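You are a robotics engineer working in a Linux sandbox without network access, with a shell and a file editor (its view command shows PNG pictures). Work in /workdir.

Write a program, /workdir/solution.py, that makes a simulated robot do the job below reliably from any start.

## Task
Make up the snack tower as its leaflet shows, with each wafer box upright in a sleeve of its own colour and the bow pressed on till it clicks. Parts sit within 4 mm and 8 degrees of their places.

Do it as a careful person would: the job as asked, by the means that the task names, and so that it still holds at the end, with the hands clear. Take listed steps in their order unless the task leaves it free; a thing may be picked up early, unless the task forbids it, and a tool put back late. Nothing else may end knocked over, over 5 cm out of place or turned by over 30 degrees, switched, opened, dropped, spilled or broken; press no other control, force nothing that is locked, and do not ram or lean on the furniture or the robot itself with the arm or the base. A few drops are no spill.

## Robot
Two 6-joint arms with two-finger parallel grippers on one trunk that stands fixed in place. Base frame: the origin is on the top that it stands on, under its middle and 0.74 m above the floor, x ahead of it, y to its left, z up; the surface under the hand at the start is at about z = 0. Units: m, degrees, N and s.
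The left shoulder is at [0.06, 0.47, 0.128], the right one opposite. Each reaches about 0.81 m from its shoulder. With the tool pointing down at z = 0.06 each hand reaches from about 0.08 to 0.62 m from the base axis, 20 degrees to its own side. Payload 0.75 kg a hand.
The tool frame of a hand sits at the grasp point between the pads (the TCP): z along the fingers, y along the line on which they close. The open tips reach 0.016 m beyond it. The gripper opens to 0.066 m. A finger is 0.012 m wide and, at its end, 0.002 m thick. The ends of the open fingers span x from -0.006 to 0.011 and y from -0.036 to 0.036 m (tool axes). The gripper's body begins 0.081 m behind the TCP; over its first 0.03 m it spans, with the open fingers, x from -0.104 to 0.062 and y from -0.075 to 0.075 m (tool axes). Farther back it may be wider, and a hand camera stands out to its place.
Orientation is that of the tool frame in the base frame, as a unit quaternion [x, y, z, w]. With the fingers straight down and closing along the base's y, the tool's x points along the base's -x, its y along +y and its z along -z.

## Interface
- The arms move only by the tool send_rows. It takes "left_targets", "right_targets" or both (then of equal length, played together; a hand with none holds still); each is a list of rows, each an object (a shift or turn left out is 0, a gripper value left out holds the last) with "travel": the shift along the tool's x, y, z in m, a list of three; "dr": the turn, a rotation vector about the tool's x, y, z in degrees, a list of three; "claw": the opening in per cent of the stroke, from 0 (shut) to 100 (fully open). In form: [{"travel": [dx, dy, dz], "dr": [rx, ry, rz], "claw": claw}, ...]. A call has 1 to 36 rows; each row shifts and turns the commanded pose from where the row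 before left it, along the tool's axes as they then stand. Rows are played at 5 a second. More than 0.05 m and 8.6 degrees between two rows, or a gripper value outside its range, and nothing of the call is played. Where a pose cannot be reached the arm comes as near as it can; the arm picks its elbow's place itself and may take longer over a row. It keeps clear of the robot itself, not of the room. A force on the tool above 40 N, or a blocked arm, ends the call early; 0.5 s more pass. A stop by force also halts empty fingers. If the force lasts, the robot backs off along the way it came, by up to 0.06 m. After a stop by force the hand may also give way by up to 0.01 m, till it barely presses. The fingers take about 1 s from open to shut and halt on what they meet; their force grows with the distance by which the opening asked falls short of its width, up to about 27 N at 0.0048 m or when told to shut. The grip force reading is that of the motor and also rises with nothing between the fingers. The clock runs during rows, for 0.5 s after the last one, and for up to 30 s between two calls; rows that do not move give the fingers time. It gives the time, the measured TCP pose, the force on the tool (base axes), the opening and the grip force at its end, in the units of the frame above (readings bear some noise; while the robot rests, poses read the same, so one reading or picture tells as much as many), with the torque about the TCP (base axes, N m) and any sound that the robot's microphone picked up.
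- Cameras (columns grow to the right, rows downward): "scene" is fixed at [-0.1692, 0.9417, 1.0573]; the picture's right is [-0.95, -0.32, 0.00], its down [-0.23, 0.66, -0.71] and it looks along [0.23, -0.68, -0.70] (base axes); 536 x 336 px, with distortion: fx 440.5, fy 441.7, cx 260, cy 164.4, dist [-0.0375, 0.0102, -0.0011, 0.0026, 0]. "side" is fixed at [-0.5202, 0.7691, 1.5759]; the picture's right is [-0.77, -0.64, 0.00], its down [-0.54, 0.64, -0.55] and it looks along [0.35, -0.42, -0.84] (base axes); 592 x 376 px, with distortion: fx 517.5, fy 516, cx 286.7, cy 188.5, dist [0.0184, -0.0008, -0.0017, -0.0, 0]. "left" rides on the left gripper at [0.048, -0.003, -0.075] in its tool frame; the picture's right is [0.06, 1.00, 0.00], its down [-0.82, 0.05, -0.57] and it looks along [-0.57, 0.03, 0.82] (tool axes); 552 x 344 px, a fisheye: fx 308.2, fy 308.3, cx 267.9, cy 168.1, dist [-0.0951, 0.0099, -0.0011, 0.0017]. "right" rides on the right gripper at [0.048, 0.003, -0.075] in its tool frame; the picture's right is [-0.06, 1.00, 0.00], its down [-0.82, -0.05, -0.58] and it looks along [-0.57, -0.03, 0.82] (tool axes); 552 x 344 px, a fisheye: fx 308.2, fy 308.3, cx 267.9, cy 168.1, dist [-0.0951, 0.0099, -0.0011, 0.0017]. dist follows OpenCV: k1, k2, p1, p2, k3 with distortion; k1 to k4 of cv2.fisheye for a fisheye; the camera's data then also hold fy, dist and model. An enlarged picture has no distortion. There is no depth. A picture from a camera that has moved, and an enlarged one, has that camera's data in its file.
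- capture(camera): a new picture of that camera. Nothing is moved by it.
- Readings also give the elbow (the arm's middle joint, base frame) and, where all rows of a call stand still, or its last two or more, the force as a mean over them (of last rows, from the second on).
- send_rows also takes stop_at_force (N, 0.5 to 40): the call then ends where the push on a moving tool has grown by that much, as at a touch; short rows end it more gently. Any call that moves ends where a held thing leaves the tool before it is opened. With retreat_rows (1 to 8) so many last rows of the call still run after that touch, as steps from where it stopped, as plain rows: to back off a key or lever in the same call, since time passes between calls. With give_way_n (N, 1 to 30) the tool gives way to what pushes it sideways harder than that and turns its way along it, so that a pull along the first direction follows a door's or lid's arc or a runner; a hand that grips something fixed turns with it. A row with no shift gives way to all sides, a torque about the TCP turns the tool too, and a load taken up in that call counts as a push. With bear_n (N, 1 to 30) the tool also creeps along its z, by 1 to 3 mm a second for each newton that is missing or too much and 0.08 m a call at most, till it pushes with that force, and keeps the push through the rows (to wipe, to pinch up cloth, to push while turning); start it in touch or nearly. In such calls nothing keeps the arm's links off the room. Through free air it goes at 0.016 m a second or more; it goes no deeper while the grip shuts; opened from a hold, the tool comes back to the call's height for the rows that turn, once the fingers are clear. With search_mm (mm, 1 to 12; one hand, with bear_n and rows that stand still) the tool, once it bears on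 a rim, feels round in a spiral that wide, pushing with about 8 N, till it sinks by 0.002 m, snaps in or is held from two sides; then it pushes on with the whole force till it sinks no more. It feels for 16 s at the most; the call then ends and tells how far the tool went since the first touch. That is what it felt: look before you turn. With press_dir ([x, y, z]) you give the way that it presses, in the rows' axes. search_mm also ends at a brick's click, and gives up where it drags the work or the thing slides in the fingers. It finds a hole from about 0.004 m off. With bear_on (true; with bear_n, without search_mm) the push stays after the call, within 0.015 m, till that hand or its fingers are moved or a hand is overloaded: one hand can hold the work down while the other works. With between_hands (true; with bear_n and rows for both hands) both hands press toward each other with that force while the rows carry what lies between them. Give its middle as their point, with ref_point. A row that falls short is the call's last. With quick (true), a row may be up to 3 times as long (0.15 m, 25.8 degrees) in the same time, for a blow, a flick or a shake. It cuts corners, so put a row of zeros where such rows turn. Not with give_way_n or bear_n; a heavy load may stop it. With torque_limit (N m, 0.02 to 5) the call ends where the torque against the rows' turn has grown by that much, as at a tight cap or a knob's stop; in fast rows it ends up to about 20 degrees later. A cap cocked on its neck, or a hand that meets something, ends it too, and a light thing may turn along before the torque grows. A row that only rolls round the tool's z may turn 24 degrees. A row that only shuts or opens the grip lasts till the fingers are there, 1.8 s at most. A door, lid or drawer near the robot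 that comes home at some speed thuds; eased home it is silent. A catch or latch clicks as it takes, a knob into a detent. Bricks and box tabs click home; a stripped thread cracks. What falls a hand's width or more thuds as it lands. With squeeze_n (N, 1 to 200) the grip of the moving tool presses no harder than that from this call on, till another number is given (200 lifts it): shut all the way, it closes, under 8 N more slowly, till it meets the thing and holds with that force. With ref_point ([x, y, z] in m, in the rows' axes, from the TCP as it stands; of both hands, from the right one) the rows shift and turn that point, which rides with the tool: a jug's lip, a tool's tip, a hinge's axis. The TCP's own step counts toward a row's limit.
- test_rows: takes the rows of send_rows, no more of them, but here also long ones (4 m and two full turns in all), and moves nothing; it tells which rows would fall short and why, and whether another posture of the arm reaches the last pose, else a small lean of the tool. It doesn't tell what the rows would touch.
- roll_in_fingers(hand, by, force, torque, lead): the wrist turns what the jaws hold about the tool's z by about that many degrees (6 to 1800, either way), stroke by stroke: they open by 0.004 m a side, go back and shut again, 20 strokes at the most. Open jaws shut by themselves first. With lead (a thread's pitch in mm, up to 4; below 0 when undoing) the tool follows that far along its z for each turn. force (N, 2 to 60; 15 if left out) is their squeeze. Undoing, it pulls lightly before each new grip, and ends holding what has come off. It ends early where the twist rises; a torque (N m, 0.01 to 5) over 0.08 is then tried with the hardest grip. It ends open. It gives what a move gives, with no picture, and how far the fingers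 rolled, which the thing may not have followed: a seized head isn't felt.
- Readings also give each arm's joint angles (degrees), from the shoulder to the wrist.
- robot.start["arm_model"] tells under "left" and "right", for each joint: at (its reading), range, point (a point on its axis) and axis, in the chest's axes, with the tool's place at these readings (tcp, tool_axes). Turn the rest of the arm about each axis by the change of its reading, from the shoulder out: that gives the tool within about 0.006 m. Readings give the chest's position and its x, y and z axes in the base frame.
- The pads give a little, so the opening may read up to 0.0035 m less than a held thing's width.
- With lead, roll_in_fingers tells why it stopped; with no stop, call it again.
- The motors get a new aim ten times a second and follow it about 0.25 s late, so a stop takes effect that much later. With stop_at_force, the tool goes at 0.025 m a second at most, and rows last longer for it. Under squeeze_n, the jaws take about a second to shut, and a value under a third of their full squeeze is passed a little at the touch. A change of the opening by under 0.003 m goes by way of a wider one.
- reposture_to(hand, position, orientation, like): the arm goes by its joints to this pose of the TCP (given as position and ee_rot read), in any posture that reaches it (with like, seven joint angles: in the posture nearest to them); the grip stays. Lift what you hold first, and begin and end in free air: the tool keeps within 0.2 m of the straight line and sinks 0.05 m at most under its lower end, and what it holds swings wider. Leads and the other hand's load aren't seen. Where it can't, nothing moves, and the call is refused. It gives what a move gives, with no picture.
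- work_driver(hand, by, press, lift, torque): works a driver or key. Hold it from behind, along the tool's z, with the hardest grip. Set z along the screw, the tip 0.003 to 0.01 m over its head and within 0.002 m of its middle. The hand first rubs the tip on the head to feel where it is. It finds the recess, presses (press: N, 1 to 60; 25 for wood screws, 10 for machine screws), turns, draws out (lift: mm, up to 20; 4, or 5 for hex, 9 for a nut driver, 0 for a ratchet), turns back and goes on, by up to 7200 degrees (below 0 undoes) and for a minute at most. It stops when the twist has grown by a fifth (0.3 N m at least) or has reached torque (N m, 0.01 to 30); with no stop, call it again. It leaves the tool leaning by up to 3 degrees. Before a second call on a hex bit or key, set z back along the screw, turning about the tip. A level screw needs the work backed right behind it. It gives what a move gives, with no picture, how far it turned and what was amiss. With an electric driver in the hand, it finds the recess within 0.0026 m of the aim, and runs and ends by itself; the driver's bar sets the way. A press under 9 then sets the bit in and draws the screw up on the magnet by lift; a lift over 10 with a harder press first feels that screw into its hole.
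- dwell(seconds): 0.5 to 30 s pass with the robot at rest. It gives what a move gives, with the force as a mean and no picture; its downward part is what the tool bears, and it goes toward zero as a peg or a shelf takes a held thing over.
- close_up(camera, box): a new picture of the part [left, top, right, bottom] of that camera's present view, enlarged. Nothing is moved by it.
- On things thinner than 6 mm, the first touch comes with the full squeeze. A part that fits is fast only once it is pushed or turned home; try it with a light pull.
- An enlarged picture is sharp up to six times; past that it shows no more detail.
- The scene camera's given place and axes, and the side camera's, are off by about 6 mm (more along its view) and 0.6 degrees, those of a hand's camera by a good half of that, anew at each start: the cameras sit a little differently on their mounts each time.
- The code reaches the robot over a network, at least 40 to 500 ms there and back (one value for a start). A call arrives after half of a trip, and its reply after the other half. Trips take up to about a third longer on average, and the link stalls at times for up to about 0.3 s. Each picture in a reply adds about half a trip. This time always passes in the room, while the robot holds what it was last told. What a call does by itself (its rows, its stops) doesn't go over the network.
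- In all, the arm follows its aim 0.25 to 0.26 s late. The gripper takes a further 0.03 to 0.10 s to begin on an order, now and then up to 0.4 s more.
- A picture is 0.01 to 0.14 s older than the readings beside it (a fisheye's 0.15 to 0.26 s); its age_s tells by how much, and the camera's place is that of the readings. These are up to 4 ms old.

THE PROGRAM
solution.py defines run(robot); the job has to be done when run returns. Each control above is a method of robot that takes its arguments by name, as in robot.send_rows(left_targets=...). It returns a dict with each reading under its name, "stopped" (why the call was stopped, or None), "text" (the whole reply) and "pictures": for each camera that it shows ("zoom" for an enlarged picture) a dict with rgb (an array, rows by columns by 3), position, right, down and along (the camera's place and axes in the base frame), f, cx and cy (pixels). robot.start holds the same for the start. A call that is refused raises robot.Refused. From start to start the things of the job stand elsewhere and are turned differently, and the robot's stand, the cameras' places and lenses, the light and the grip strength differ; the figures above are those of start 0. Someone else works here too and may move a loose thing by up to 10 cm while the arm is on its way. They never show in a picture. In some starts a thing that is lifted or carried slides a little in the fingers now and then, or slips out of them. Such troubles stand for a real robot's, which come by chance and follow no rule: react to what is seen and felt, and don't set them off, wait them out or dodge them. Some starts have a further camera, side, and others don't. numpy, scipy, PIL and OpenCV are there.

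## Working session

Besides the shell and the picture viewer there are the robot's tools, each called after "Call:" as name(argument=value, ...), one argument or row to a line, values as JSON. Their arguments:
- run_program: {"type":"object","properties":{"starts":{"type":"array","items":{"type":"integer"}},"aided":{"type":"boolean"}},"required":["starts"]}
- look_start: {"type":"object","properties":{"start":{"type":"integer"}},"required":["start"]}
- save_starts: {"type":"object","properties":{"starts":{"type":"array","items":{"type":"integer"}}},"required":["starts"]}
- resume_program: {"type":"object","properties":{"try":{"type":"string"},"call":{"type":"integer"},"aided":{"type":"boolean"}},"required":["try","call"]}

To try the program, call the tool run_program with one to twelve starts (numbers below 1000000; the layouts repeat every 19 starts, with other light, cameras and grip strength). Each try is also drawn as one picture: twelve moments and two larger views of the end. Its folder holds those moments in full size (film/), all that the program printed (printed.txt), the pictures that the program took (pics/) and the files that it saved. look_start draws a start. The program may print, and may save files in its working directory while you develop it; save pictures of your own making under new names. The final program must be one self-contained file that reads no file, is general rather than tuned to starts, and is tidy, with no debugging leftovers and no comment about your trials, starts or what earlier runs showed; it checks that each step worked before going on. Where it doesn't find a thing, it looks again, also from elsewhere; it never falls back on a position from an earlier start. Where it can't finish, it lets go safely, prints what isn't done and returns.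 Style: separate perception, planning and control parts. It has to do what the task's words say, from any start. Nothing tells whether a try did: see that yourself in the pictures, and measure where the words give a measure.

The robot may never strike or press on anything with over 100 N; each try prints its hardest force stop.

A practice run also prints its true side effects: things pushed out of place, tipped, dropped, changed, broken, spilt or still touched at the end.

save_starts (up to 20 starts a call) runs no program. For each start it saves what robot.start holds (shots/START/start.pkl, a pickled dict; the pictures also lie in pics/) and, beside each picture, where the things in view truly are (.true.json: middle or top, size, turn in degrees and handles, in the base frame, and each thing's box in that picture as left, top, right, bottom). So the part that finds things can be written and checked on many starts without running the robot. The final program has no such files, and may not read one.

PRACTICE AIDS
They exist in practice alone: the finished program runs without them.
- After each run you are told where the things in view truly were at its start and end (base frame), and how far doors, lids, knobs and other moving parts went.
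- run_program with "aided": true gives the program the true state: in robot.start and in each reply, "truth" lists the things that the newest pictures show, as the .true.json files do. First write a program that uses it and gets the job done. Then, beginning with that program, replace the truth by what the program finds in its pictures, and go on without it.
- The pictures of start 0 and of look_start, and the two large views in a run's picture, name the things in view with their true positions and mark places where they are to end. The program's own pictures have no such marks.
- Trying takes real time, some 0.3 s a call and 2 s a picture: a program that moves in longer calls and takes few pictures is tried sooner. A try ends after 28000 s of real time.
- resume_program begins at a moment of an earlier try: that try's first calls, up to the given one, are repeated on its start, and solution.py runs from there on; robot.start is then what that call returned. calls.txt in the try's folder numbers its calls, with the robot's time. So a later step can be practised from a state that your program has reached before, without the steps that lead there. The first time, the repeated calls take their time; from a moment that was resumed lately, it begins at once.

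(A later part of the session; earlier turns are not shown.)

```bash
cd /workdir; cat src/d_vision.py src/e_calibration.py
```

```text
# ======================================================================
# Perception: pictures, colours and fitting shapes to them
# ======================================================================

# Hue (degrees), saturation and greatest brightness of each colour, once the table top is balanced to grey.
COLOUR_RANGES = [
    (GREEN, (64, 150), (0.16, 2), 2),
    (GREEN, (49, 70), (0.30, 2), 0.36),
    (ORANGE, (10, 33.5), (0.58, 2), 2),
    (ORANGE, (10, 24), (0.25, 2), 2),
    (PURPLE, (250, 334), (0.14, 2), 2),
    (RED, (352, 368), (0.52, 2), 2),
    (PINK, (334, 357), (0.24, 0.58), 2),
    (GOLD, (30, 66), (0.57, 2), 2),
    (GOLD, (43, 66), (0.20, 2), 2),
    (WOOD, (26, 41), (0.27, 0.55), 2),
    (GREY, (-180, 540), (-1, 0.12), 2),
]
# How much an edge counts where the colour beside it is off; the glossy tubes mirror what is around them.
OFF_COLOUR = np.where(np.arange(ANY + 1) == PURPLE, 0.6, 0.25)
RIBBON_GRAIN = 0.0013


def band(value, low, high, softness):
    return np.clip(np.minimum(value - low, high - value) / softness + 0.5, 0, 1)


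def colour_shares(rgb):
    """For each pixel, how well it matches each colour (0 to 1)."""
    hue, saturation, value = cv2.split(cv2.cvtColor(rgb, cv2.COLOR_RGB2HSV))
    shares = np.zeros((*hue.shape, ANY + 1), np.float32)
    lit = band(value * saturation, 0.035, 2, 0.03)
    for colour, (low, high), saturations, brightest in COLOUR_RANGES:
        middle = (low + high) / 2
        match = band(wrapped(hue - middle, 360) + middle, low, high, 4) * band(saturation, *saturations, 0.1)
        match *= band(value, 0.25, 2, 0.1) if colour == GREY else lit * band(value, -1, brightest, 0.08)
        shares[..., colour] = np.maximum(shares[..., colour], match)
    shares[..., BLACK] = band(value, -1, 0.33, 0.15) * band(value * saturation, -1, 0.07, 0.04)
    return shares


def white_balance(pictures):
    """Channel gains that turn the colourless parts of the pictures grey."""
    pixels = np.concatenate([p["rgb"][::4, ::4].reshape(-1, 3) for p in pictures]).astype(np.float32)
    pixels = pixels[(pixels.max(1) > 90) & (pixels.max(1) < 235)]
    gains = np.ones(3, np.float32)
    for limit in (0.3, 0.2, 0.15):
        balanced = pixels * gains
        grey = pixels[np.ptp(balanced, axis=1) < limit * balanced.max(1)]
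        gains = 1 / np.median(grey / grey.mean(1, keepdims=True), axis=0)
    return gains


def small_holes(mask):
    """The holes in a mask that are smaller than the blob around them, as print on a coloured face is."""
    filled = ndimage.binary_fill_holes(mask)
    labels, count = ndimage.label(filled)
    solid = ndimage.mean(mask, labels, np.arange(count + 1)) > 0.5
    return filled & solid[labels]


def camera_pose(picture):
    u, _, vt = np.linalg.svd(np.array([picture["right"], picture["down"], picture["along"]]).T)
    return pose(picture["position"], u @ vt)


class View:
    """A hand camera's picture with its pose; what the fingers cover counts as not seen."""

    def __init__(self, picture, gains, tool, mount, opening):
        self.picture, self.f = picture, picture["f"]
        self.tool, self.pose = tool, tool @ mount
        raw = picture["rgb"]
        rgb = cv2.GaussianBlur(np.clip(raw * gains / 255, 0, 1).astype(np.float32), (0, 0), 0.6)
        self.lab = cv2.cvtColor(rgb, cv2.COLOR_RGB2Lab)
        self.shares = np.float16(colour_shares(rgb))
        self.glare = ndimage.binary_opening(raw.min(2) > 205, iterations=2)
        covered = np.uint8(ndimage.binary_opening(raw.max(2) < 4, iterations=3))
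        for outline in finger_outlines(opening) if opening is not None else []:
            cv2.fillPoly(covered, [np.int32(self.project(apply(tool, densified(outline, 8))).round())], 1)
        self.seen = cv2.dilate(covered, np.ones((7, 7), np.uint8)) == 0
        self.seen[[0, 1, -2, -1]] = self.seen[:, [0, 1, -2, -1]] = False

    @cached_property
    def evidence(self):
        """For each pixel and colour: 1 where it shows, -1 where the ground shows, near 0 where that is hidden."""
        shares = np.float32(self.shares)
        for colour in (GREEN, ORANGE, PURPLE, RED):
            closed = cv2.morphologyEx(shares[..., colour], cv2.MORPH_CLOSE, np.ones((5, 5), np.uint8))
            shares[..., colour] = np.maximum(closed, small_holes(closed > 0.5))
        screen = np.maximum(shares[..., [GREEN, ORANGE, PURPLE, RED, PINK, BLACK]].max(2) * 0.6, self.glare * 0.8)
        evidence = shares - (1 - shares) * (1 - screen[..., None])
        return np.float16(cv2.GaussianBlur(evidence, (0, 0), 1.2) * self.seen[..., None])

    def moved(self, T):
        other = copy.copy(self)
        other.tool, other.pose = T @ self.tool, T @ self.pose
        return other

    def explain(self, solids):
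        """Takes the colours of known solids out of the evidence."""
        for solid in solids:
            mask = np.zeros(self.seen.shape, np.uint8)
            cv2.fillConvexPoly(mask, cv2.convexHull(np.int32(self.project(solid.corners).clip(-999, 999).round())), 1)
            self.evidence[cv2.dilate(mask, np.ones((5, 5), np.uint8)) > 0, solid.colour] = 0

    def shows(self, points):
        return self.seen[self.index(self.project(points))]

    @property
    def eye(self):
        return self.pose[:3, 3]

    def project(self, points):
        return self.pixels(apply(inverse(self.pose), points))

    def pixels(self, local):
        """Pixel coordinates of points given in the camera's own axes."""
        p = self.picture
        x, y, z = local[..., 0], local[..., 1], local[..., 2]
        if p.get("model") == "fisheye":
            radius = np.sqrt(x * x + y * y) + 1e-9
            angle = np.arctan2(radius, z)
            square, (k1, k2, k3, k4) = np.minimum(angle * angle, 2), p["dist"]
            scale = angle * (1 + square * (k1 + square * (k2 + square * (k3 + square * k4)))) / radius
        else:
            scale = 1 / np.maximum(z, 1e-3)
        return np.stack([p["f"] * scale * x + p["cx"], p.get("fy", p["f"]) * scale * y + p["cy"]], -1)

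    def index(self, pixels):
        """Rows and columns of the nearest pixels; points outside land on the unseen border."""
        height, width = self.seen.shape
        return (np.clip(pixels[..., 1] + 0.5, 0, height - 1).astype(np.intp),
                np.clip(pixels[..., 0] + 0.5, 0, width - 1).astype(np.intp))


@dataclass
class Fit:
    pose: np.ndarray
    quality: float
    samples: int
    information: np.ndarray


def shape_edges(shape, others=()):
    """A source of edges for fit_edges: those of a shape that show past itself and other solids."""
    def edges(view, T):
        solids = shape.at(T)
        points, directions = joined([solid.edges(view.eye) for solid in solids])
        distance, rays = np.linalg.norm(points - view.eye, axis=1), unit(points - view.eye)
        aside = unit(np.cross(rays, directions)) * 1.5 / view.f
        depth, colours = cast(solids + list(others), view.eye, np.concatenate([rays, rays - aside, rays + aside]))
        shows = depth[:len(rays)] > distance - 0.0006
        return points[shows], directions[shows], colours.reshape(3, -1)[1:].T[shows]
    return edges


def finger_edges(opening):
    """A source of edges for fit_edges: the straight sides and the tips of both fingers."""
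    def edges(view, T):
        pieces = []
        for outline, colours in zip(finger_outlines(opening), ([ANY, BLACK], [BLACK, ANY])):
            points, directions = joined([segment(a, b) for a, b in zip(outline[:3], outline[1:4])])
            pieces.append((apply(T, points), directions @ T[:3, :3].T, np.tile(colours, (len(points), 1))))
        return joined(pieces)
    return edges


def trace_edges(view, points, directions, colours, origin, span):
    """Searches across each model edge for picture edges with the right colours on both sides.

    Gives their offsets, their strengths, and how a pose step about origin shifts the model edge. Offsets count in
    pixels, but in coarser steps along the ragged outline of the red ribbon.
    """
    ragged = (colours == RED).any(1, keepdims=True)
    grain = np.maximum(np.linalg.norm(points - view.eye, axis=1, keepdims=True) / view.f, RIBBON_GRAIN * ragged)
    across = unit(np.cross(points - view.eye, directions))
    at = view.project(points)
    step = view.project(points + across * grain) - at
    ticks = np.arange(-span - 2, span + 2.1, 0.5)
    path = (at[:, None] + ticks[:, None] * step[:, None]).astype(np.float32)
    rows, columns = view.index(path)
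    profile = cv2.remap(view.lab, path[..., 0], path[..., 1], cv2.INTER_LINEAR)
    slope = np.linalg.norm(profile[:, 2:] - profile[:, :-2], axis=2)
    before, peak, after = slope[:, 2:-4], slope[:, 3:-3], slope[:, 4:-2]
    offsets = ticks[4:-4] + 0.25 * np.clip((before - after) / np.minimum(before - 2 * peak + after, -1e-6), -1, 1)
    strength = (peak >= before) * (peak > after) * peak ** 2 / (peak ** 2 + 2.5 ** 2)
    for side, window in enumerate((np.s_[:, :-8], np.s_[:, 8:])):
        own, other = colours[:, side, None], colours[:, 1 - side, None]
        pixel = rows[window], columns[window]
        foreign = 1 - 0.85 * view.shares[(*pixel, other)]
        native = OFF_COLOUR[own] + (1 - OFF_COLOUR[own]) * view.shares[(*pixel, own)]
        strength *= view.seen[pixel] * np.where((own == ANY) | (own == GOLD), foreign, native)
    shows = view.seen[view.index(at)] & (colours != RED).any(1)
    jacobian = np.c_[across, np.cross(points - origin, across)] / grain
    return offsets[shows], strength[shows], jacobian[shows], (colours[:, 0] != colours[:, 1])[shows]


def fit_edges(edges, T, views, spread, spans=(8, 4, 2), prior=None):
    """Refines a pose till the model's edges lie on the pictures' edges.

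    spread is the doubt about the prior pose (T if none is given): three shifts and three turns.
    """
    prior, stiffness = T if prior is None else prior, np.diag(1 / np.square(spread))
    for span in spans:
        sources = [(view, *edges(view, T)) for view in views]
        traces = [trace_edges(*source, T[:3, 3], span) for source in sources if len(source[1])]
        if not sum(len(trace[0]) for trace in traces):
            return Fit(T, 0.0, 0, stiffness)
        offsets, strength, jacobian, telling = joined(traces)
        step, away = np.zeros(6), step_between(prior, T)
        for width in np.geomspace(span / 2, max(0.6, span / 6), 7):
            misses = offsets - (jacobian @ step)[:, None]
            votes = strength * np.exp(-0.5 * (misses / width) ** 2)
            total = votes.sum(1) + 0.08
            information = jacobian.T @ (jacobian * (votes.sum(1) / total)[:, None]) / max(1.0, width) ** 2
            pull = jacobian.T @ ((votes * misses).sum(1) / total) / max(1.0, width) ** 2
            step += np.linalg.solve(information + stiffness, pull - stiffness @ (away + step))
        T = nudged(T, step)
    support = (strength * np.exp(-0.5 * (offsets - (jacobian @ step)[:, None]) ** 2)).max(1)
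    return Fit(T, float(support[telling].sum() / (telling.sum() + 1)), int(telling.sum()), information + stiffness)


def doubt(shift, turn, height=None, tilt=None):
    """A spread for fit_edges from metres and degrees; height and tilt may be known better than the rest."""
    tilt = turn if tilt is None else tilt
    return np.array([shift, shift, shift if height is None else height, tilt * DEG, tilt * DEG, turn * DEG])


def coverage(shape, poses, views):
    """For each pose: the evidence for the shape's colours over its outline, and the area that tells anything."""
    gain, area = np.zeros(len(poses)), np.zeros(len(poses))
    points, normals = np.float32(shape.points), np.float32(shape.normals)
    for view in views:
        M = np.float32(inverse(view.pose) @ poses)
        local = points @ M[:, :3, :3].transpose(0, 2, 1) + M[:, None, :3, 3]
        eye = -np.einsum("nij,ni->nj", M[:, :3, :3], M[:, :3, 3])
        facing = np.maximum(eye @ normals.T - (points * normals).sum(1), 0) / np.linalg.norm(eye, axis=1)[:, None]
        evidence = facing * view.evidence[(*view.index(view.pixels(local)), shape.colours)]
        gain, area = gain + evidence.sum(1), area + np.abs(evidence).sum(1)
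    return gain, area


def nudged_many(T, steps):
    poses = np.tile(T, (len(steps), 1, 1))
    poses[:, :3, 3] += steps[:, :3]
    poses[:, :3, :3] = Rotation.from_rotvec(steps[:, 3:]).as_matrix() @ T[:3, :3]
    return poses


def climb(shape, T, views, spread, rounds=6, count=60):
    """Improves a pose by random search on its coverage; gives the pose and that coverage."""
    random = np.random.default_rng(0)
    for scale in np.geomspace(1, 0.2, rounds):
        steps = random.normal(size=(count, 6)) * spread * scale
        steps[0] = 0
        order = np.argsort(-coverage(shape, nudged_many(T, steps), views)[0])
        poses = nudged_many(T, np.array([steps[order[0]], steps[order[:count // 10]].mean(0)]))
        gains = coverage(shape, poses, views)[0]
        T = poses[gains.argmax()]
    return T, gains.max()


def level_poses(xs, ys, z, yaws):
    steps = grid(xs, ys, [z], [0], [0], yaws)
    return nudged_many(np.eye(4), steps)


def ranked(shape, poses, views):
    """The poses in the order of their coverage, the best first."""
    gains = np.concatenate([coverage(shape, part, views)[0] for part in np.array_split(poses, len(poses) // 400 + 1)])
    return poses[np.argsort(-gains)]


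def best_of(shape, poses, views):
    return ranked(shape, poses, views)[0]


# ======================================================================
# Perception: where the hands and their cameras truly are
# ======================================================================

OFFSET_DOUBT = np.radians([1.5, 1.0, 1.0, 3.5, 2.0, 2.5])
SHIFT_DOUBT = 0.005
VIEW_DOUBT = doubt(0.0012, 0.45)


class Trouble(Exception):
    """A step did not work; the message says what was seen or felt."""


class Hindrance(Trouble):
    """A trouble that has left all things where they were."""


@dataclass
class Shot:
    """A picture with the joint angles that were read and the opening of the fingers."""

    picture: dict
    joints: np.ndarray
    opening: float


class HandEye:
    """Turns an arm's readings and pictures into true poses and views."""

    def __init__(self, side, mount):
        self.side, self.mount = side, mount
        self.offsets, self.gains, self.open_view = np.zeros(6), np.ones(3), None

    def view(self, shot):
        tool = tool_pose(self.side, shot.joints + self.offsets)
        return View(shot.picture, self.gains, tool, self.mount, shot.opening)

    def learn_mount(self, shots):
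        """Finds the camera's place on the hand from where the open fingers show."""
        self.gains = white_balance([shot.picture for shot in shots])
        views = [View(shot.picture, self.gains, np.eye(4), self.mount, None) for shot in shots[::2]]
        fit = fit_edges(finger_edges(shots[0].opening), np.eye(4), views, doubt(0.004, 0.25), (40, 28, 18, 10, 5, 2))
        if fit.quality < 0.35:
            raise Trouble(f"the {self.side} camera does not show its fingers")
        self.mount = inverse(fit.pose) @ self.mount
        self.open_view = self.view(shots[0])

    def shows(self, tool, points):
        """Which of the points would be in the picture with the open hand at this pose."""
        return self.open_view.moved(tool @ inverse(self.open_view.tool)).shows(points)


def search_base(view):
    """The tower base's rough pose from one view, with nothing known about it."""
    post = Shape("post", [POST])
    T = best_of(post, level_poses(np.arange(0.08, 0.5, 0.01), np.arange(-0.2, 0.2, 0.01), BOARD_TOP, [0]), [view])
    near = np.array([-0.008, 0, 0.008])
    return best_of(BASE, level_poses(T[0, 3] + near, T[1, 3] + near, BOARD_TOP, np.arange(0, 120, 8) * DEG), [view])


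def sight_base(view, guess, shift):
    """Fits the tower base in a view whose own pose may be off by some degrees."""
    rough, _ = climb(BASE, guess, [view], doubt(shift, 3, 0.002, 1), rounds=8)
    return fit_edges(shape_edges(BASE), rough, [view], doubt(0.02, 4), (10, 7, 5, 3, 2))


def solve_offsets(hands, sightings, base):
    """Sets the joint offsets with which all sightings show the base at one place; gives that place."""
    def unpack(x):
        return dict(zip(hands, x[4:].reshape(-1, 6))), pose(x[:3], rot_z(x[3]))

    def errors(x):
        offsets, T = unpack(x)
        parts = [weight @ step_between(T, tool_pose(side, joints + offsets[side]) @ in_tool)
                 for side, joints, in_tool, weight in sightings]
        for side, offset in offsets.items():
            usual = joints_for(side, pose([0.28, 0.2 * SIDES[side], 0.1], pointing_down()))
            shift = (tool_pose(side, usual + offset) - tool_pose(side, usual))[:3, 3]
            parts += [offset / OFFSET_DOUBT, shift / SHIFT_DOUBT]
        return np.concatenate([*parts, [(x[2] - BOARD_TOP) / 0.0005]])

    first = np.concatenate([base[:3, 3], [heading(base[:, 0])], *(hand.offsets for hand in hands.values())])
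    offsets, base = unpack(least_squares(errors, first, loss="soft_l1", f_scale=2, x_scale=0.01).x)
    for side, hand in hands.items():
        hand.offsets = offsets[side]
    return base


def calibrate(hands, shots):
    """Learns both arms' errors from their shots of the tower base; gives the base's pose."""
    sightings, base = [], None
    for side, hand in hands.items():
        hand.learn_mount(shots[side])
        waiting = list(shots[side])
        for shot in shots[side] * 2:
            if not any(shot is other for other in waiting):
                continue
            view, own = hand.view(shot), sum(entry[0] == side for entry in sightings)
            if own:
                fit = sight_base(view, base, 0.015 / own)
            else:
                guess = search_base(view)
                if base is not None:
                    turn = heading(base[:, 0]) + wrapped(heading(guess[:, 0]) - heading(base[:, 0]), 120 * DEG)
                    guess = pose(guess[:3, 3], rot_z(turn))
                fit = sight_base(view, guess, 0.004)
            if fit.quality > 0.42 and fit.samples > 300:
                covariance = 4 * np.linalg.inv(fit.information) + np.diag(VIEW_DOUBT ** 2)
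                weight = np.linalg.inv(np.linalg.cholesky(covariance))
                sightings.append((side, shot.joints, inverse(view.tool) @ fit.pose, weight))
                base = solve_offsets(hands, sightings, fit.pose if base is None else base)
                waiting = [other for other in waiting if other is not shot]
        if len(shots[side]) - len(waiting) < 2:
            raise Trouble(f"the {side} camera does not find the tower base")
    return base
```

```bash
cd /workdir; cat src/f_finding.py src/i_world.py
```

```text
# ======================================================================
# Perception: finding the things on the table
# ======================================================================

TABLE = np.arange(-0.14, 0.68, 0.008), np.arange(-0.56, 0.56, 0.008), (0.012, 0.04)


@dataclass(eq=False)
class Thing:
    shape: Shape
    pose: np.ndarray
    inspected: bool = False

    @property
    def solids(self):
        return self.shape.at(self.pose)

    @property
    def lying(self):
        return self.pose[2, 2] < 0.8

    @property
    def middle(self):
        return apply(self.pose, [0, 0, (self.shape.bottom + self.shape.top) / 2])


def solids_of(things):
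    return [solid for thing in things for solid in thing.solids]


def distance_from(solids, points):
    return np.min([solid.distance(points) for solid in solids] or [np.ones(len(points))], axis=0)


def match(shape, T, views):
    """How well the shape's colours show at a pose, from -1 to 1; 0 where nothing of it is seen."""
    gain, area = coverage(shape, T[None], views)
    return gain[0] / (area[0] + 1e-4)


def open_match(thing, views, others):
    """Like match, but only for those faces that no other thing hides."""
    points, normals = apply(thing.pose, thing.shape.points), thing.shape.normals @ thing.pose[:3, :3].T
    solids, gain, area = thing.solids + solids_of(other for other in others if other is not thing), 0.0, 1e-4
    for view in views:
        rays = unit(points - view.eye)
        shows = cast(solids, view.eye, rays)[0] > np.linalg.norm(points - view.eye, axis=1) - 0.002
        evidence = view.evidence[(*view.index(view.project(points)), thing.shape.colours)]
        weighted = shows * np.maximum(-(rays * normals).sum(1), 0) * evidence
        gain, area = gain + weighted.sum(), area + np.abs(weighted).sum()
    return gain / area


def votes(colour, points, views):
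    """For each point, how far the views agree that it has this colour."""
    total, count = np.zeros(len(points)), 0.7
    for view in views:
        evidence = np.float32(view.evidence[(*view.index(view.project(points)), colour)])
        total, count = total + evidence, count + np.abs(evidence)
    return total / count


def seeds(colour, views, space=TABLE):
    """Places in a grid where something of this colour may be, the likeliest first."""
    points = grid(*space)
    score = votes(colour, points, views).reshape([len(axis) for axis in space])
    score = ndimage.gaussian_filter(np.maximum(score + 0.1, 0), (1.3, 1.3, 0))
    peaks = (score == ndimage.maximum_filter(score, (4, 4, 3))) & (score > 0.04)
    return points[peaks.ravel()][np.argsort(-score[peaks])][:30]


def resting_poses(shape, seed, views):
    """For each way in which the shape can rest, its best pose near a seed."""
    shifts = np.arange(-2, 3) * 0.009
    for R in shape.rests:
        period = shape.period if R[2, 2] > 0.99 else 2 * np.pi if shape is BOW else np.pi
        steps = grid(shifts, shifts, [0], [0], [0], np.arange(0, period + 1e-6, 16 * DEG))
        centred = seed[:2] - R[:2, 2] * (shape.bottom + shape.top) / 2
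        T = best_of(shape, nudged_many(shape.resting(R, centred, BOARD_TOP / 2), steps), views)
        yield climb(shape, T, views, doubt(0.005, 8, 0.003, 0 if R[2, 2] > 0.99 else 5))[0]


def tumbled_poses(shape, seed, views):
    """The best poses near a seed for a part that may lie in any way but upside down."""
    random, count = np.random.default_rng(0), 4000
    steps = np.c_[random.normal(size=(count, 3)) * 0.01, Rotation.from_quat(random.normal(size=(count, 4))).as_rotvec()]
    poses = nudged_many(pose(seed), steps) @ pose(-UP * (shape.bottom + shape.top) / 2)
    for T in ranked(shape, poses[poses[:, 2, 2] > -0.2], views)[:5]:
        yield climb(shape, T, views, doubt(0.006, 12), 8)[0]


def refit(thing, views, others, height=0.002):
    """Fits a thing that is roughly known; one that stands upright is kept so, and near its height."""
    near = [other for other in others if norm(other.middle - thing.middle) < 0.2 and other.shape not in (BOARD, LEAFLET)]
    upright = thing.pose[2, 2] > 0.998
    spread = doubt(0.005, 8, height, 0.4) if upright else doubt(0.005, 8, 0.002, 5)
    return fit_edges(shape_edges(thing.shape, solids_of(near)), thing.pose, views, spread, (6, 4, 2),
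                     levelled(thing.pose) if upright else None)


def nearest_views(views, point):
    return sorted((view for view in views if view.shows(point)), key=lambda view: norm(view.eye - point))[:8]


def confirm(thing, views, others, height=0.002):
    """The thing as the views show it near its known pose, or None if they do not."""
    others = [other for other in others if other is not thing]
    turn_shows = thing.shape.period > 0 or thing.lying
    starts = [thing.pose] + [climb(thing.shape, thing.pose, views, doubt(shift, turn * turn_shows, 0, 0), 7, 80)[0]
                             for shift, turn in ((0.003, 4), (0.008, 12))]
    fit = max((refit(replace(thing, pose=T), views, others, height) for T in starts), key=lambda fit: fit.quality)
    seen = replace(thing, pose=fit.pose)
    return seen if fit.quality > 0.3 and fit.quality + 0.4 * open_match(seen, views, others) > 0.55 else None


def find_parts(shape, count, views, known, space=TABLE, rough_poses=resting_poses):
    """Up to `count` more things of this shape; what they cover is taken out of the views' evidence."""
    found, tried = [], np.empty((0, 3))
    for _ in range(count + 6):
        fresh = [seed for seed in (seeds(shape.colour, views, space) if len(found) < count else [])
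                 if distance_from(solids_of(known + found), seed) > 0.002
                 and np.all(np.linalg.norm(tried - seed, axis=1) > 0.02)]
        if not fresh:
            break
        showing = nearest_views(views, fresh[0])
        fits = [refit(Thing(shape, T), showing, known + found) for T in rough_poses(shape, fresh[0], showing)]
        fit = max(fits, key=lambda fit: fit.quality * coverage(shape, fit.pose[None], showing)[0][0])
        if len(showing) > 1 and fit.quality > 0.33 and match(shape, fit.pose, showing) > 0.3:
            found.append(Thing(shape, fit.pose))
            for view in views:
                view.explain(found[-1].solids)
        else:
            tried = np.vstack([tried, fresh[0]])
    return found


def print_balance(thing, views):
    """From 1, where the white print lies toward the upper end of the thing's pose, to -1 for the other end."""
    if thing.shape is TUBE:
        angle, z = grid(np.arange(36) * 10 * DEG, np.linspace(0.002, 0.011, 7)).T
        normals = np.c_[np.cos(angle), np.sin(angle), 0 * z]
        points = 0.011 * normals + np.outer(z, UP)
    else:
        points = grid([-0.008, 0.008], np.linspace(-0.017, 0.017, 18), np.linspace(0.02, 0.038, 12))
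        normals = points * [1 / 0.008, 0, 0]
    totals = np.zeros(2)
    for view in views:
        lightness = view.lab[..., 0]
        strokes = cv2.morphologyEx(lightness, cv2.MORPH_TOPHAT, np.ones((9, 9), np.uint8)) / (lightness + 20)
        ends = [apply(thing.pose, points * [1, 1, sign]) for sign in (1, -1)]
        facing = (unit(view.eye - ends[0]) * (normals @ thing.pose[:3, :3].T)).sum(1)
        weight = np.maximum(facing - 0.3, 0) * view.shows(ends[0]) * view.shows(ends[1])
        totals += [weight @ np.maximum(strokes[view.index(view.project(end))] - 0.03, 0) for end in ends]
    return (totals[0] - totals[1]) / (totals.sum() + 0.3)


def peg_turn(base, views):
    """The base looks the same every 120 degrees but for its square peg; gives the pose in which that fits too."""
    def quality(T):
        edges = shape_edges(PEG, BASE.at(T))
        return sum(fit_edges(edges, T, [view], doubt(0.002, 0.5), (4, 2)).quality for view in views)

    return max((base @ pose(R=rot_z(k * 120 * DEG)) for k in range(3)), key=quality)


def level_ground(views, board, standing):
    """Spots on the board and the table near it: x, y, z and the radius of the level ground around each."""
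    xs, ys = np.arange(-0.32, 0.33, 0.01), np.arange(-0.48, 0.49, 0.01)
    local = grid(xs, ys, [0])
    on_board = np.all(np.abs(local[:, :2]) < PLANK.half[:2], axis=1)
    local[on_board, 2] = BOARD_TOP
    points = apply(board.pose, local)
    bare = np.where(on_board, votes(WOOD, points, views), votes(GREY, points, views)) > 0
    bare |= distance_from(solids_of(standing), points + UP * 0.02) < 0.02
    bare &= (distance_from(HOLDERS, local + UP * 0.005) > 0.005) & (points[:, 0] > 0)
    radius = sum(ndimage.distance_transform_edt(np.pad((bare & side).reshape(len(xs), -1), 1))[1:-1, 1:-1]
                 for side in (on_board, ~on_board)).ravel() * 0.01 - 0.005
    return np.c_[points, radius][radius > 0.02]


def held_edges(shape, around_it):
    """A source of edges for fit_edges, without those that other solids hide or back with the same colour."""
    alike = [replace(solid, half=solid.half + 0.004, wall=0.0) for solid in around_it if solid.colour == shape.colour]
    hiding = [replace(solid, half=solid.half + 0.002 * (solid.colour == RED)) for solid in around_it
              if shape.colour == PURPLE and solid.colour in (RED, PINK)]

    def edges(view, T):
        points, directions, colours = shape_edges(shape, hiding)(view, T)
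        backed = np.isfinite([solid.hit(view.eye, unit(points - view.eye)) for solid in alike]).any(0)
        keep = ~(backed & (colours == shape.colour).any(1) & (colours == ANY).any(1))
        return points[keep], directions[keep], colours[keep]
    return edges


def find_held(shape, slip, views, around_it, spread):
    """How a held part has shifted in the fingers; all is given in the tool's axes.

    It is first looked for within the spread of its last slip, and then ever farther along and round the pads.
    """
    edges = held_edges(shape, around_it)
    best = fit_edges(edges, slip, views, spread, (10, 6, 3, 2))
    for size, enough in ((1, 0.7), (3, 0.45)):
        if best.quality < enough:
            wide = np.maximum(spread, size * np.array([0.004, 0, 0.004, 0, 6 * DEG, 0]))
            start = climb(shape, slip, views, wide, rounds=8 + size, count=100 * size)[0]
            fit = fit_edges(edges, start, views, wide, (10, 6, 3, 2), slip)
            best = fit if fit.quality > best.quality + 0.1 and fit.samples > 0.7 * best.samples else best
    return best


def find_board(views, base):
    x, y = base.pose[:2, 3]
    poses = level_poses(x + np.arange(-0.16, 0.16, 0.02), y + np.arange(-0.16, 0.16, 0.02), 0, np.radians([-10, 0, 10]))
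    T, _ = climb(BOARD, best_of(BOARD, poses, views[::2]), views[::2], doubt(0.012, 4, 0, 0))
    return fit_edges(shape_edges(Shape("plank", [PLANK])), T, views, doubt(0.02, 4, 1e-4, 0.01), (12, 6, 3))


def find_leaflet(views):
    poses = level_poses(np.arange(0.3, 0.75, 0.015), np.arange(-0.3, 0.3, 0.015), 0, np.radians([-15, 0, 15]))
    T, _ = climb(LEAFLET, best_of(LEAFLET, poses, views), views, doubt(0.008, 5, 0, 0), rounds=10)
    face = Shape("card", [block(ANY, (0.3, 0.42), -0.002, 0, (0.15, 0)).moved(CARD), DRAWINGS[0]])
    return fit_edges(shape_edges(face), T, views, doubt(0.01, 3, 1e-4, 0.01), (6, 3))


# ======================================================================
# Perception: what is known of the tower and the table
# ======================================================================

HOVER = 0.006
LOW_THINGS = block(ANY, (1.0, 1.3), 0, 0.14, (0.3, 0))
FAR_THINGS = block(ANY, (0.4, 0.7), 0, 0.28, (0.7, 0))


@dataclass(eq=False)
class Seat:
    """A part's place on its host; it is entered straight down over the depth."""

    shape: Shape
    host: Thing
    local: np.ndarray
    depth: float
    filled: bool = False

    @property
    def pose(self):
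        return self.host.pose @ self.local

    @property
    def rises(self):
        return 0.002, self.depth + HOVER

    def miss(self, T):
        """How far a part at T is from sitting here, in metres and radians; it cannot truly be too deep."""
        local = inverse(self.pose) @ T
        turn = abs(wrapped(heading(local[:, 0]), self.shape.period)) if self.shape.period else 0.0
        return norm([*local[:2, 3], max(local[2, 3], -0.4 * local[2, 3])]), max(turn, np.arccos(min(1, local[2, 2])))


def seat_in(socket, shape, host):
    return Seat(shape, host, socket.frame @ pose(UP * (shape.top - socket.half[2])), 2 * socket.half[2])


class World:
    """The tower with its seats in the leaflet's order, the loose parts and the things around them."""

    def __init__(self):
        self.base, self.tier = Thing(BASE, np.eye(4)), Thing(TIER, np.eye(4))
        self.steps = [
            [seat_in(sleeve, GREEN_BOX if sleeve.colour == GREEN else ORANGE_BOX, self.base) for sleeve in SLEEVES],
            [Seat(TIER, self.base, pose(UP * POST_TOP), PEG.top - POST_TOP)],
            [Seat(BOW, self.tier, pose(UP * KNOB_TOP), PIN_TOP - KNOB_TOP)],
            [seat_in(ring, TUBE, self.tier) for ring in RINGS],
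        ]
        self.seats, self.tier_seat = sum(self.steps, []), self.steps[1][0]
        self.loose, self.board, self.leaflet, self.ground = [], None, None, None

    @property
    def open_seats(self):
        """The empty seats of the first step that is not finished."""
        return next(filter(None, ([seat for seat in step if not seat.filled] for step in self.steps)), [])

    @property
    def placed(self):
        return {seat: self.tier if seat is self.tier_seat else Thing(seat.shape, seat.pose)
                for seat in self.seats if seat.filled}

    @property
    def tower(self):
        return [self.base, Thing(PEG, self.base.pose), *self.placed.values()]

    @property
    def things(self):
        return [*self.tower, *filter(None, (self.board, self.leaflet)), *self.loose] if self.board else []

    @property
    def tower_top(self):
        return max(solid.corners[:, 2].max() for solid in solids_of(self.tower))

    @property
    def unsure(self):
        """The space that things may take up while it is not known where they are."""
        tower = [cylinder(ANY, 0.3, 0, self.tower_top, self.base.pose[:2, 3])] if self.board else []
        return [LOW_THINGS] + tower + [FAR_THINGS] * (self.leaflet is None)

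    def missing(self, shape):
        """How many parts of this shape are neither on the tower nor known to lie about."""
        return (sum(seat.shape is shape and not seat.filled for seat in self.seats)
                - sum(thing.shape is shape for thing in self.loose))

    def grounded(self, thing):
        """The thing set on the board or the table, if it seems to be near that."""
        ground = BOARD_TOP * (PLANK.distance(apply(inverse(self.board.pose), thing.pose[:3, 3]) * [1, 1, 0]) < 0.001)
        T = levelled(thing.pose) if thing.pose[2, 2] > 0.998 else thing.pose
        T = thing.shape.resting(T[:3, :3], T[:2, 3], ground)
        return replace(thing, pose=T) if -0.006 < T[2, 3] - thing.pose[2, 3] < 0.008 else thing

    def shift_tower(self, host, T):
        """Takes a new pose of the base or the tier, and moves the other one along."""
        change = T @ np.linalg.inv(host.pose)
        self.base.pose, self.tier.pose = change @ self.base.pose, change @ self.tier.pose

    def sight_host(self, host, view, hidden_by=()):
        """The pose of the base or the tier as this view shows it, or None."""
        others = solids_of(thing for thing in self.tower if thing is not host) + list(hidden_by)
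        fit = fit_edges(shape_edges(host.shape, others), host.pose, [view], doubt(0.004, 2, 0.002, 0.5),
                        (12, 8, 5, 3, 2), levelled(host.pose))
        return fit.pose if fit.quality > (0.36 if fit.samples > 60 else 0.5) and fit.samples > 24 else None

    def follow_host(self, host, view, hidden_by):
        """Moves the tower to where this view shows it, and tells whether it does."""
        seen = self.sight_host(host, view, hidden_by)
        if seen is not None:
            self.shift_tower(host, seen)
        return seen is not None

    def find_tower(self, views):
        """Finds the tower as built so far, which may have been moved."""
        solids = [solid.moved(inverse(self.base.pose)) for thing in self.tower if thing.shape is not PEG
                  for solid in thing.solids]
        whole = Shape("tower", solids, [solid for solid in solids if solid.colour not in (GOLD, WOOD)])
        x, y, yaw = *self.base.pose[:2, 3], heading(self.base.pose[:, 0])
        views, near = nearest_views(views, self.base.middle), np.arange(-0.12, 0.121, 0.015)

        def fit_from(T):
            return fit_edges(shape_edges(whole), T, views, doubt(0.005, 4, 0.0003, 0.1), (10, 6, 3, 2))

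        fit = fit_from(pose([x, y, BOARD_TOP], rot_z(yaw)))
        poses = level_poses(x + near, y + near, BOARD_TOP, yaw + np.radians([-40, -20, 0, 20, 40]))
        poses = ranked(whole, poses, views) if fit.quality < 0.3 else []
        for _ in range(4):
            if fit.quality < 0.3:
                start = climb(whole, poses[0], views, doubt(0.008, 8, 0, 0))[0]
                fit = max(fit, fit_from(start), key=lambda fit: fit.quality)
                poses = poses[np.linalg.norm(poses[:, :3, 3] - poses[0, :3, 3], axis=1) > 0.03]
        if fit.quality < 0.2:
            raise Trouble("the tower does not show")
        self.shift_tower(self.base, fit.pose)

    def review_tower(self, views):
        """Finds the tower, and empties the seats whose parts do not show; the bow is fast once it has clicked."""
        self.find_tower(views)
        for seat, thing in self.placed.items():
            others = [other for other in self.tower if norm(other.pose - thing.pose) > 1e-9]
            seat.filled = seat.shape is BOW or open_match(thing, nearest_views(views, thing.middle), others) > -0.4

    def take_stock(self, views):
        """Brings all that is known up to date with views of the whole table."""
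        self.review_tower(views)
        for view in views:
            view.explain(solids_of(self.tower))
        self.board, leaflet = Thing(BOARD, find_board(views, self.base).pose), find_leaflet(views)
        self.leaflet = Thing(LEAFLET, leaflet.pose) if leaflet.quality > 0.35 else self.leaflet
        kept = [confirm(thing, nearest_views(views, thing.middle), self.things, 0.0007) for thing in self.loose]
        self.loose = [self.grounded(thing) for thing in kept if thing]
        for view in views:
            view.explain(solids_of(self.loose))
        for seat in self.open_seats:
            showing = nearest_views(views, seat.pose[:3, 3])
            thing = self.missing(seat.shape) and confirm(Thing(seat.shape, seat.pose), showing, self.things, 0.005)
            if thing:
                if seat.shape is BOW or not self.accept(seat, thing.pose):
                    self.loose.append(thing)
                for view in views:
                    view.explain(thing.solids)
        for shape in GRIPS:
            self.loose += map(self.grounded, find_parts(shape, self.missing(shape), views, self.things))
        near = np.arange(-0.14, 0.141, 0.008)
        tower = self.base.pose[0, 3] + near, self.base.pose[1, 3] + near, np.arange(0.025, self.tower_top, 0.012)
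        for shape in {seat.shape for seat in self.open_seats}:
            self.loose += find_parts(shape, self.missing(shape), views, self.things, tower, tumbled_poses)
        self.ground = level_ground(views, self.board, [thing for thing in self.loose if not thing.lying])

    def accept(self, seat, T):
        """Counts a seat as filled if a part at T sits in it."""
        distance, angle = seat.miss(T)
        seat.filled = distance < 0.005 and angle < 8 * DEG
        if seat.filled and seat is self.tier_seat:
            self.tier.pose = T
        return seat.filled

    def leads(self, views):
        """Places where the colour of a missing part shows."""
        places = [seed for shape in GRIPS if self.missing(shape) for seed in seeds(shape.colour, views)[:4]]
        return np.reshape(places, (-1, 3))
```

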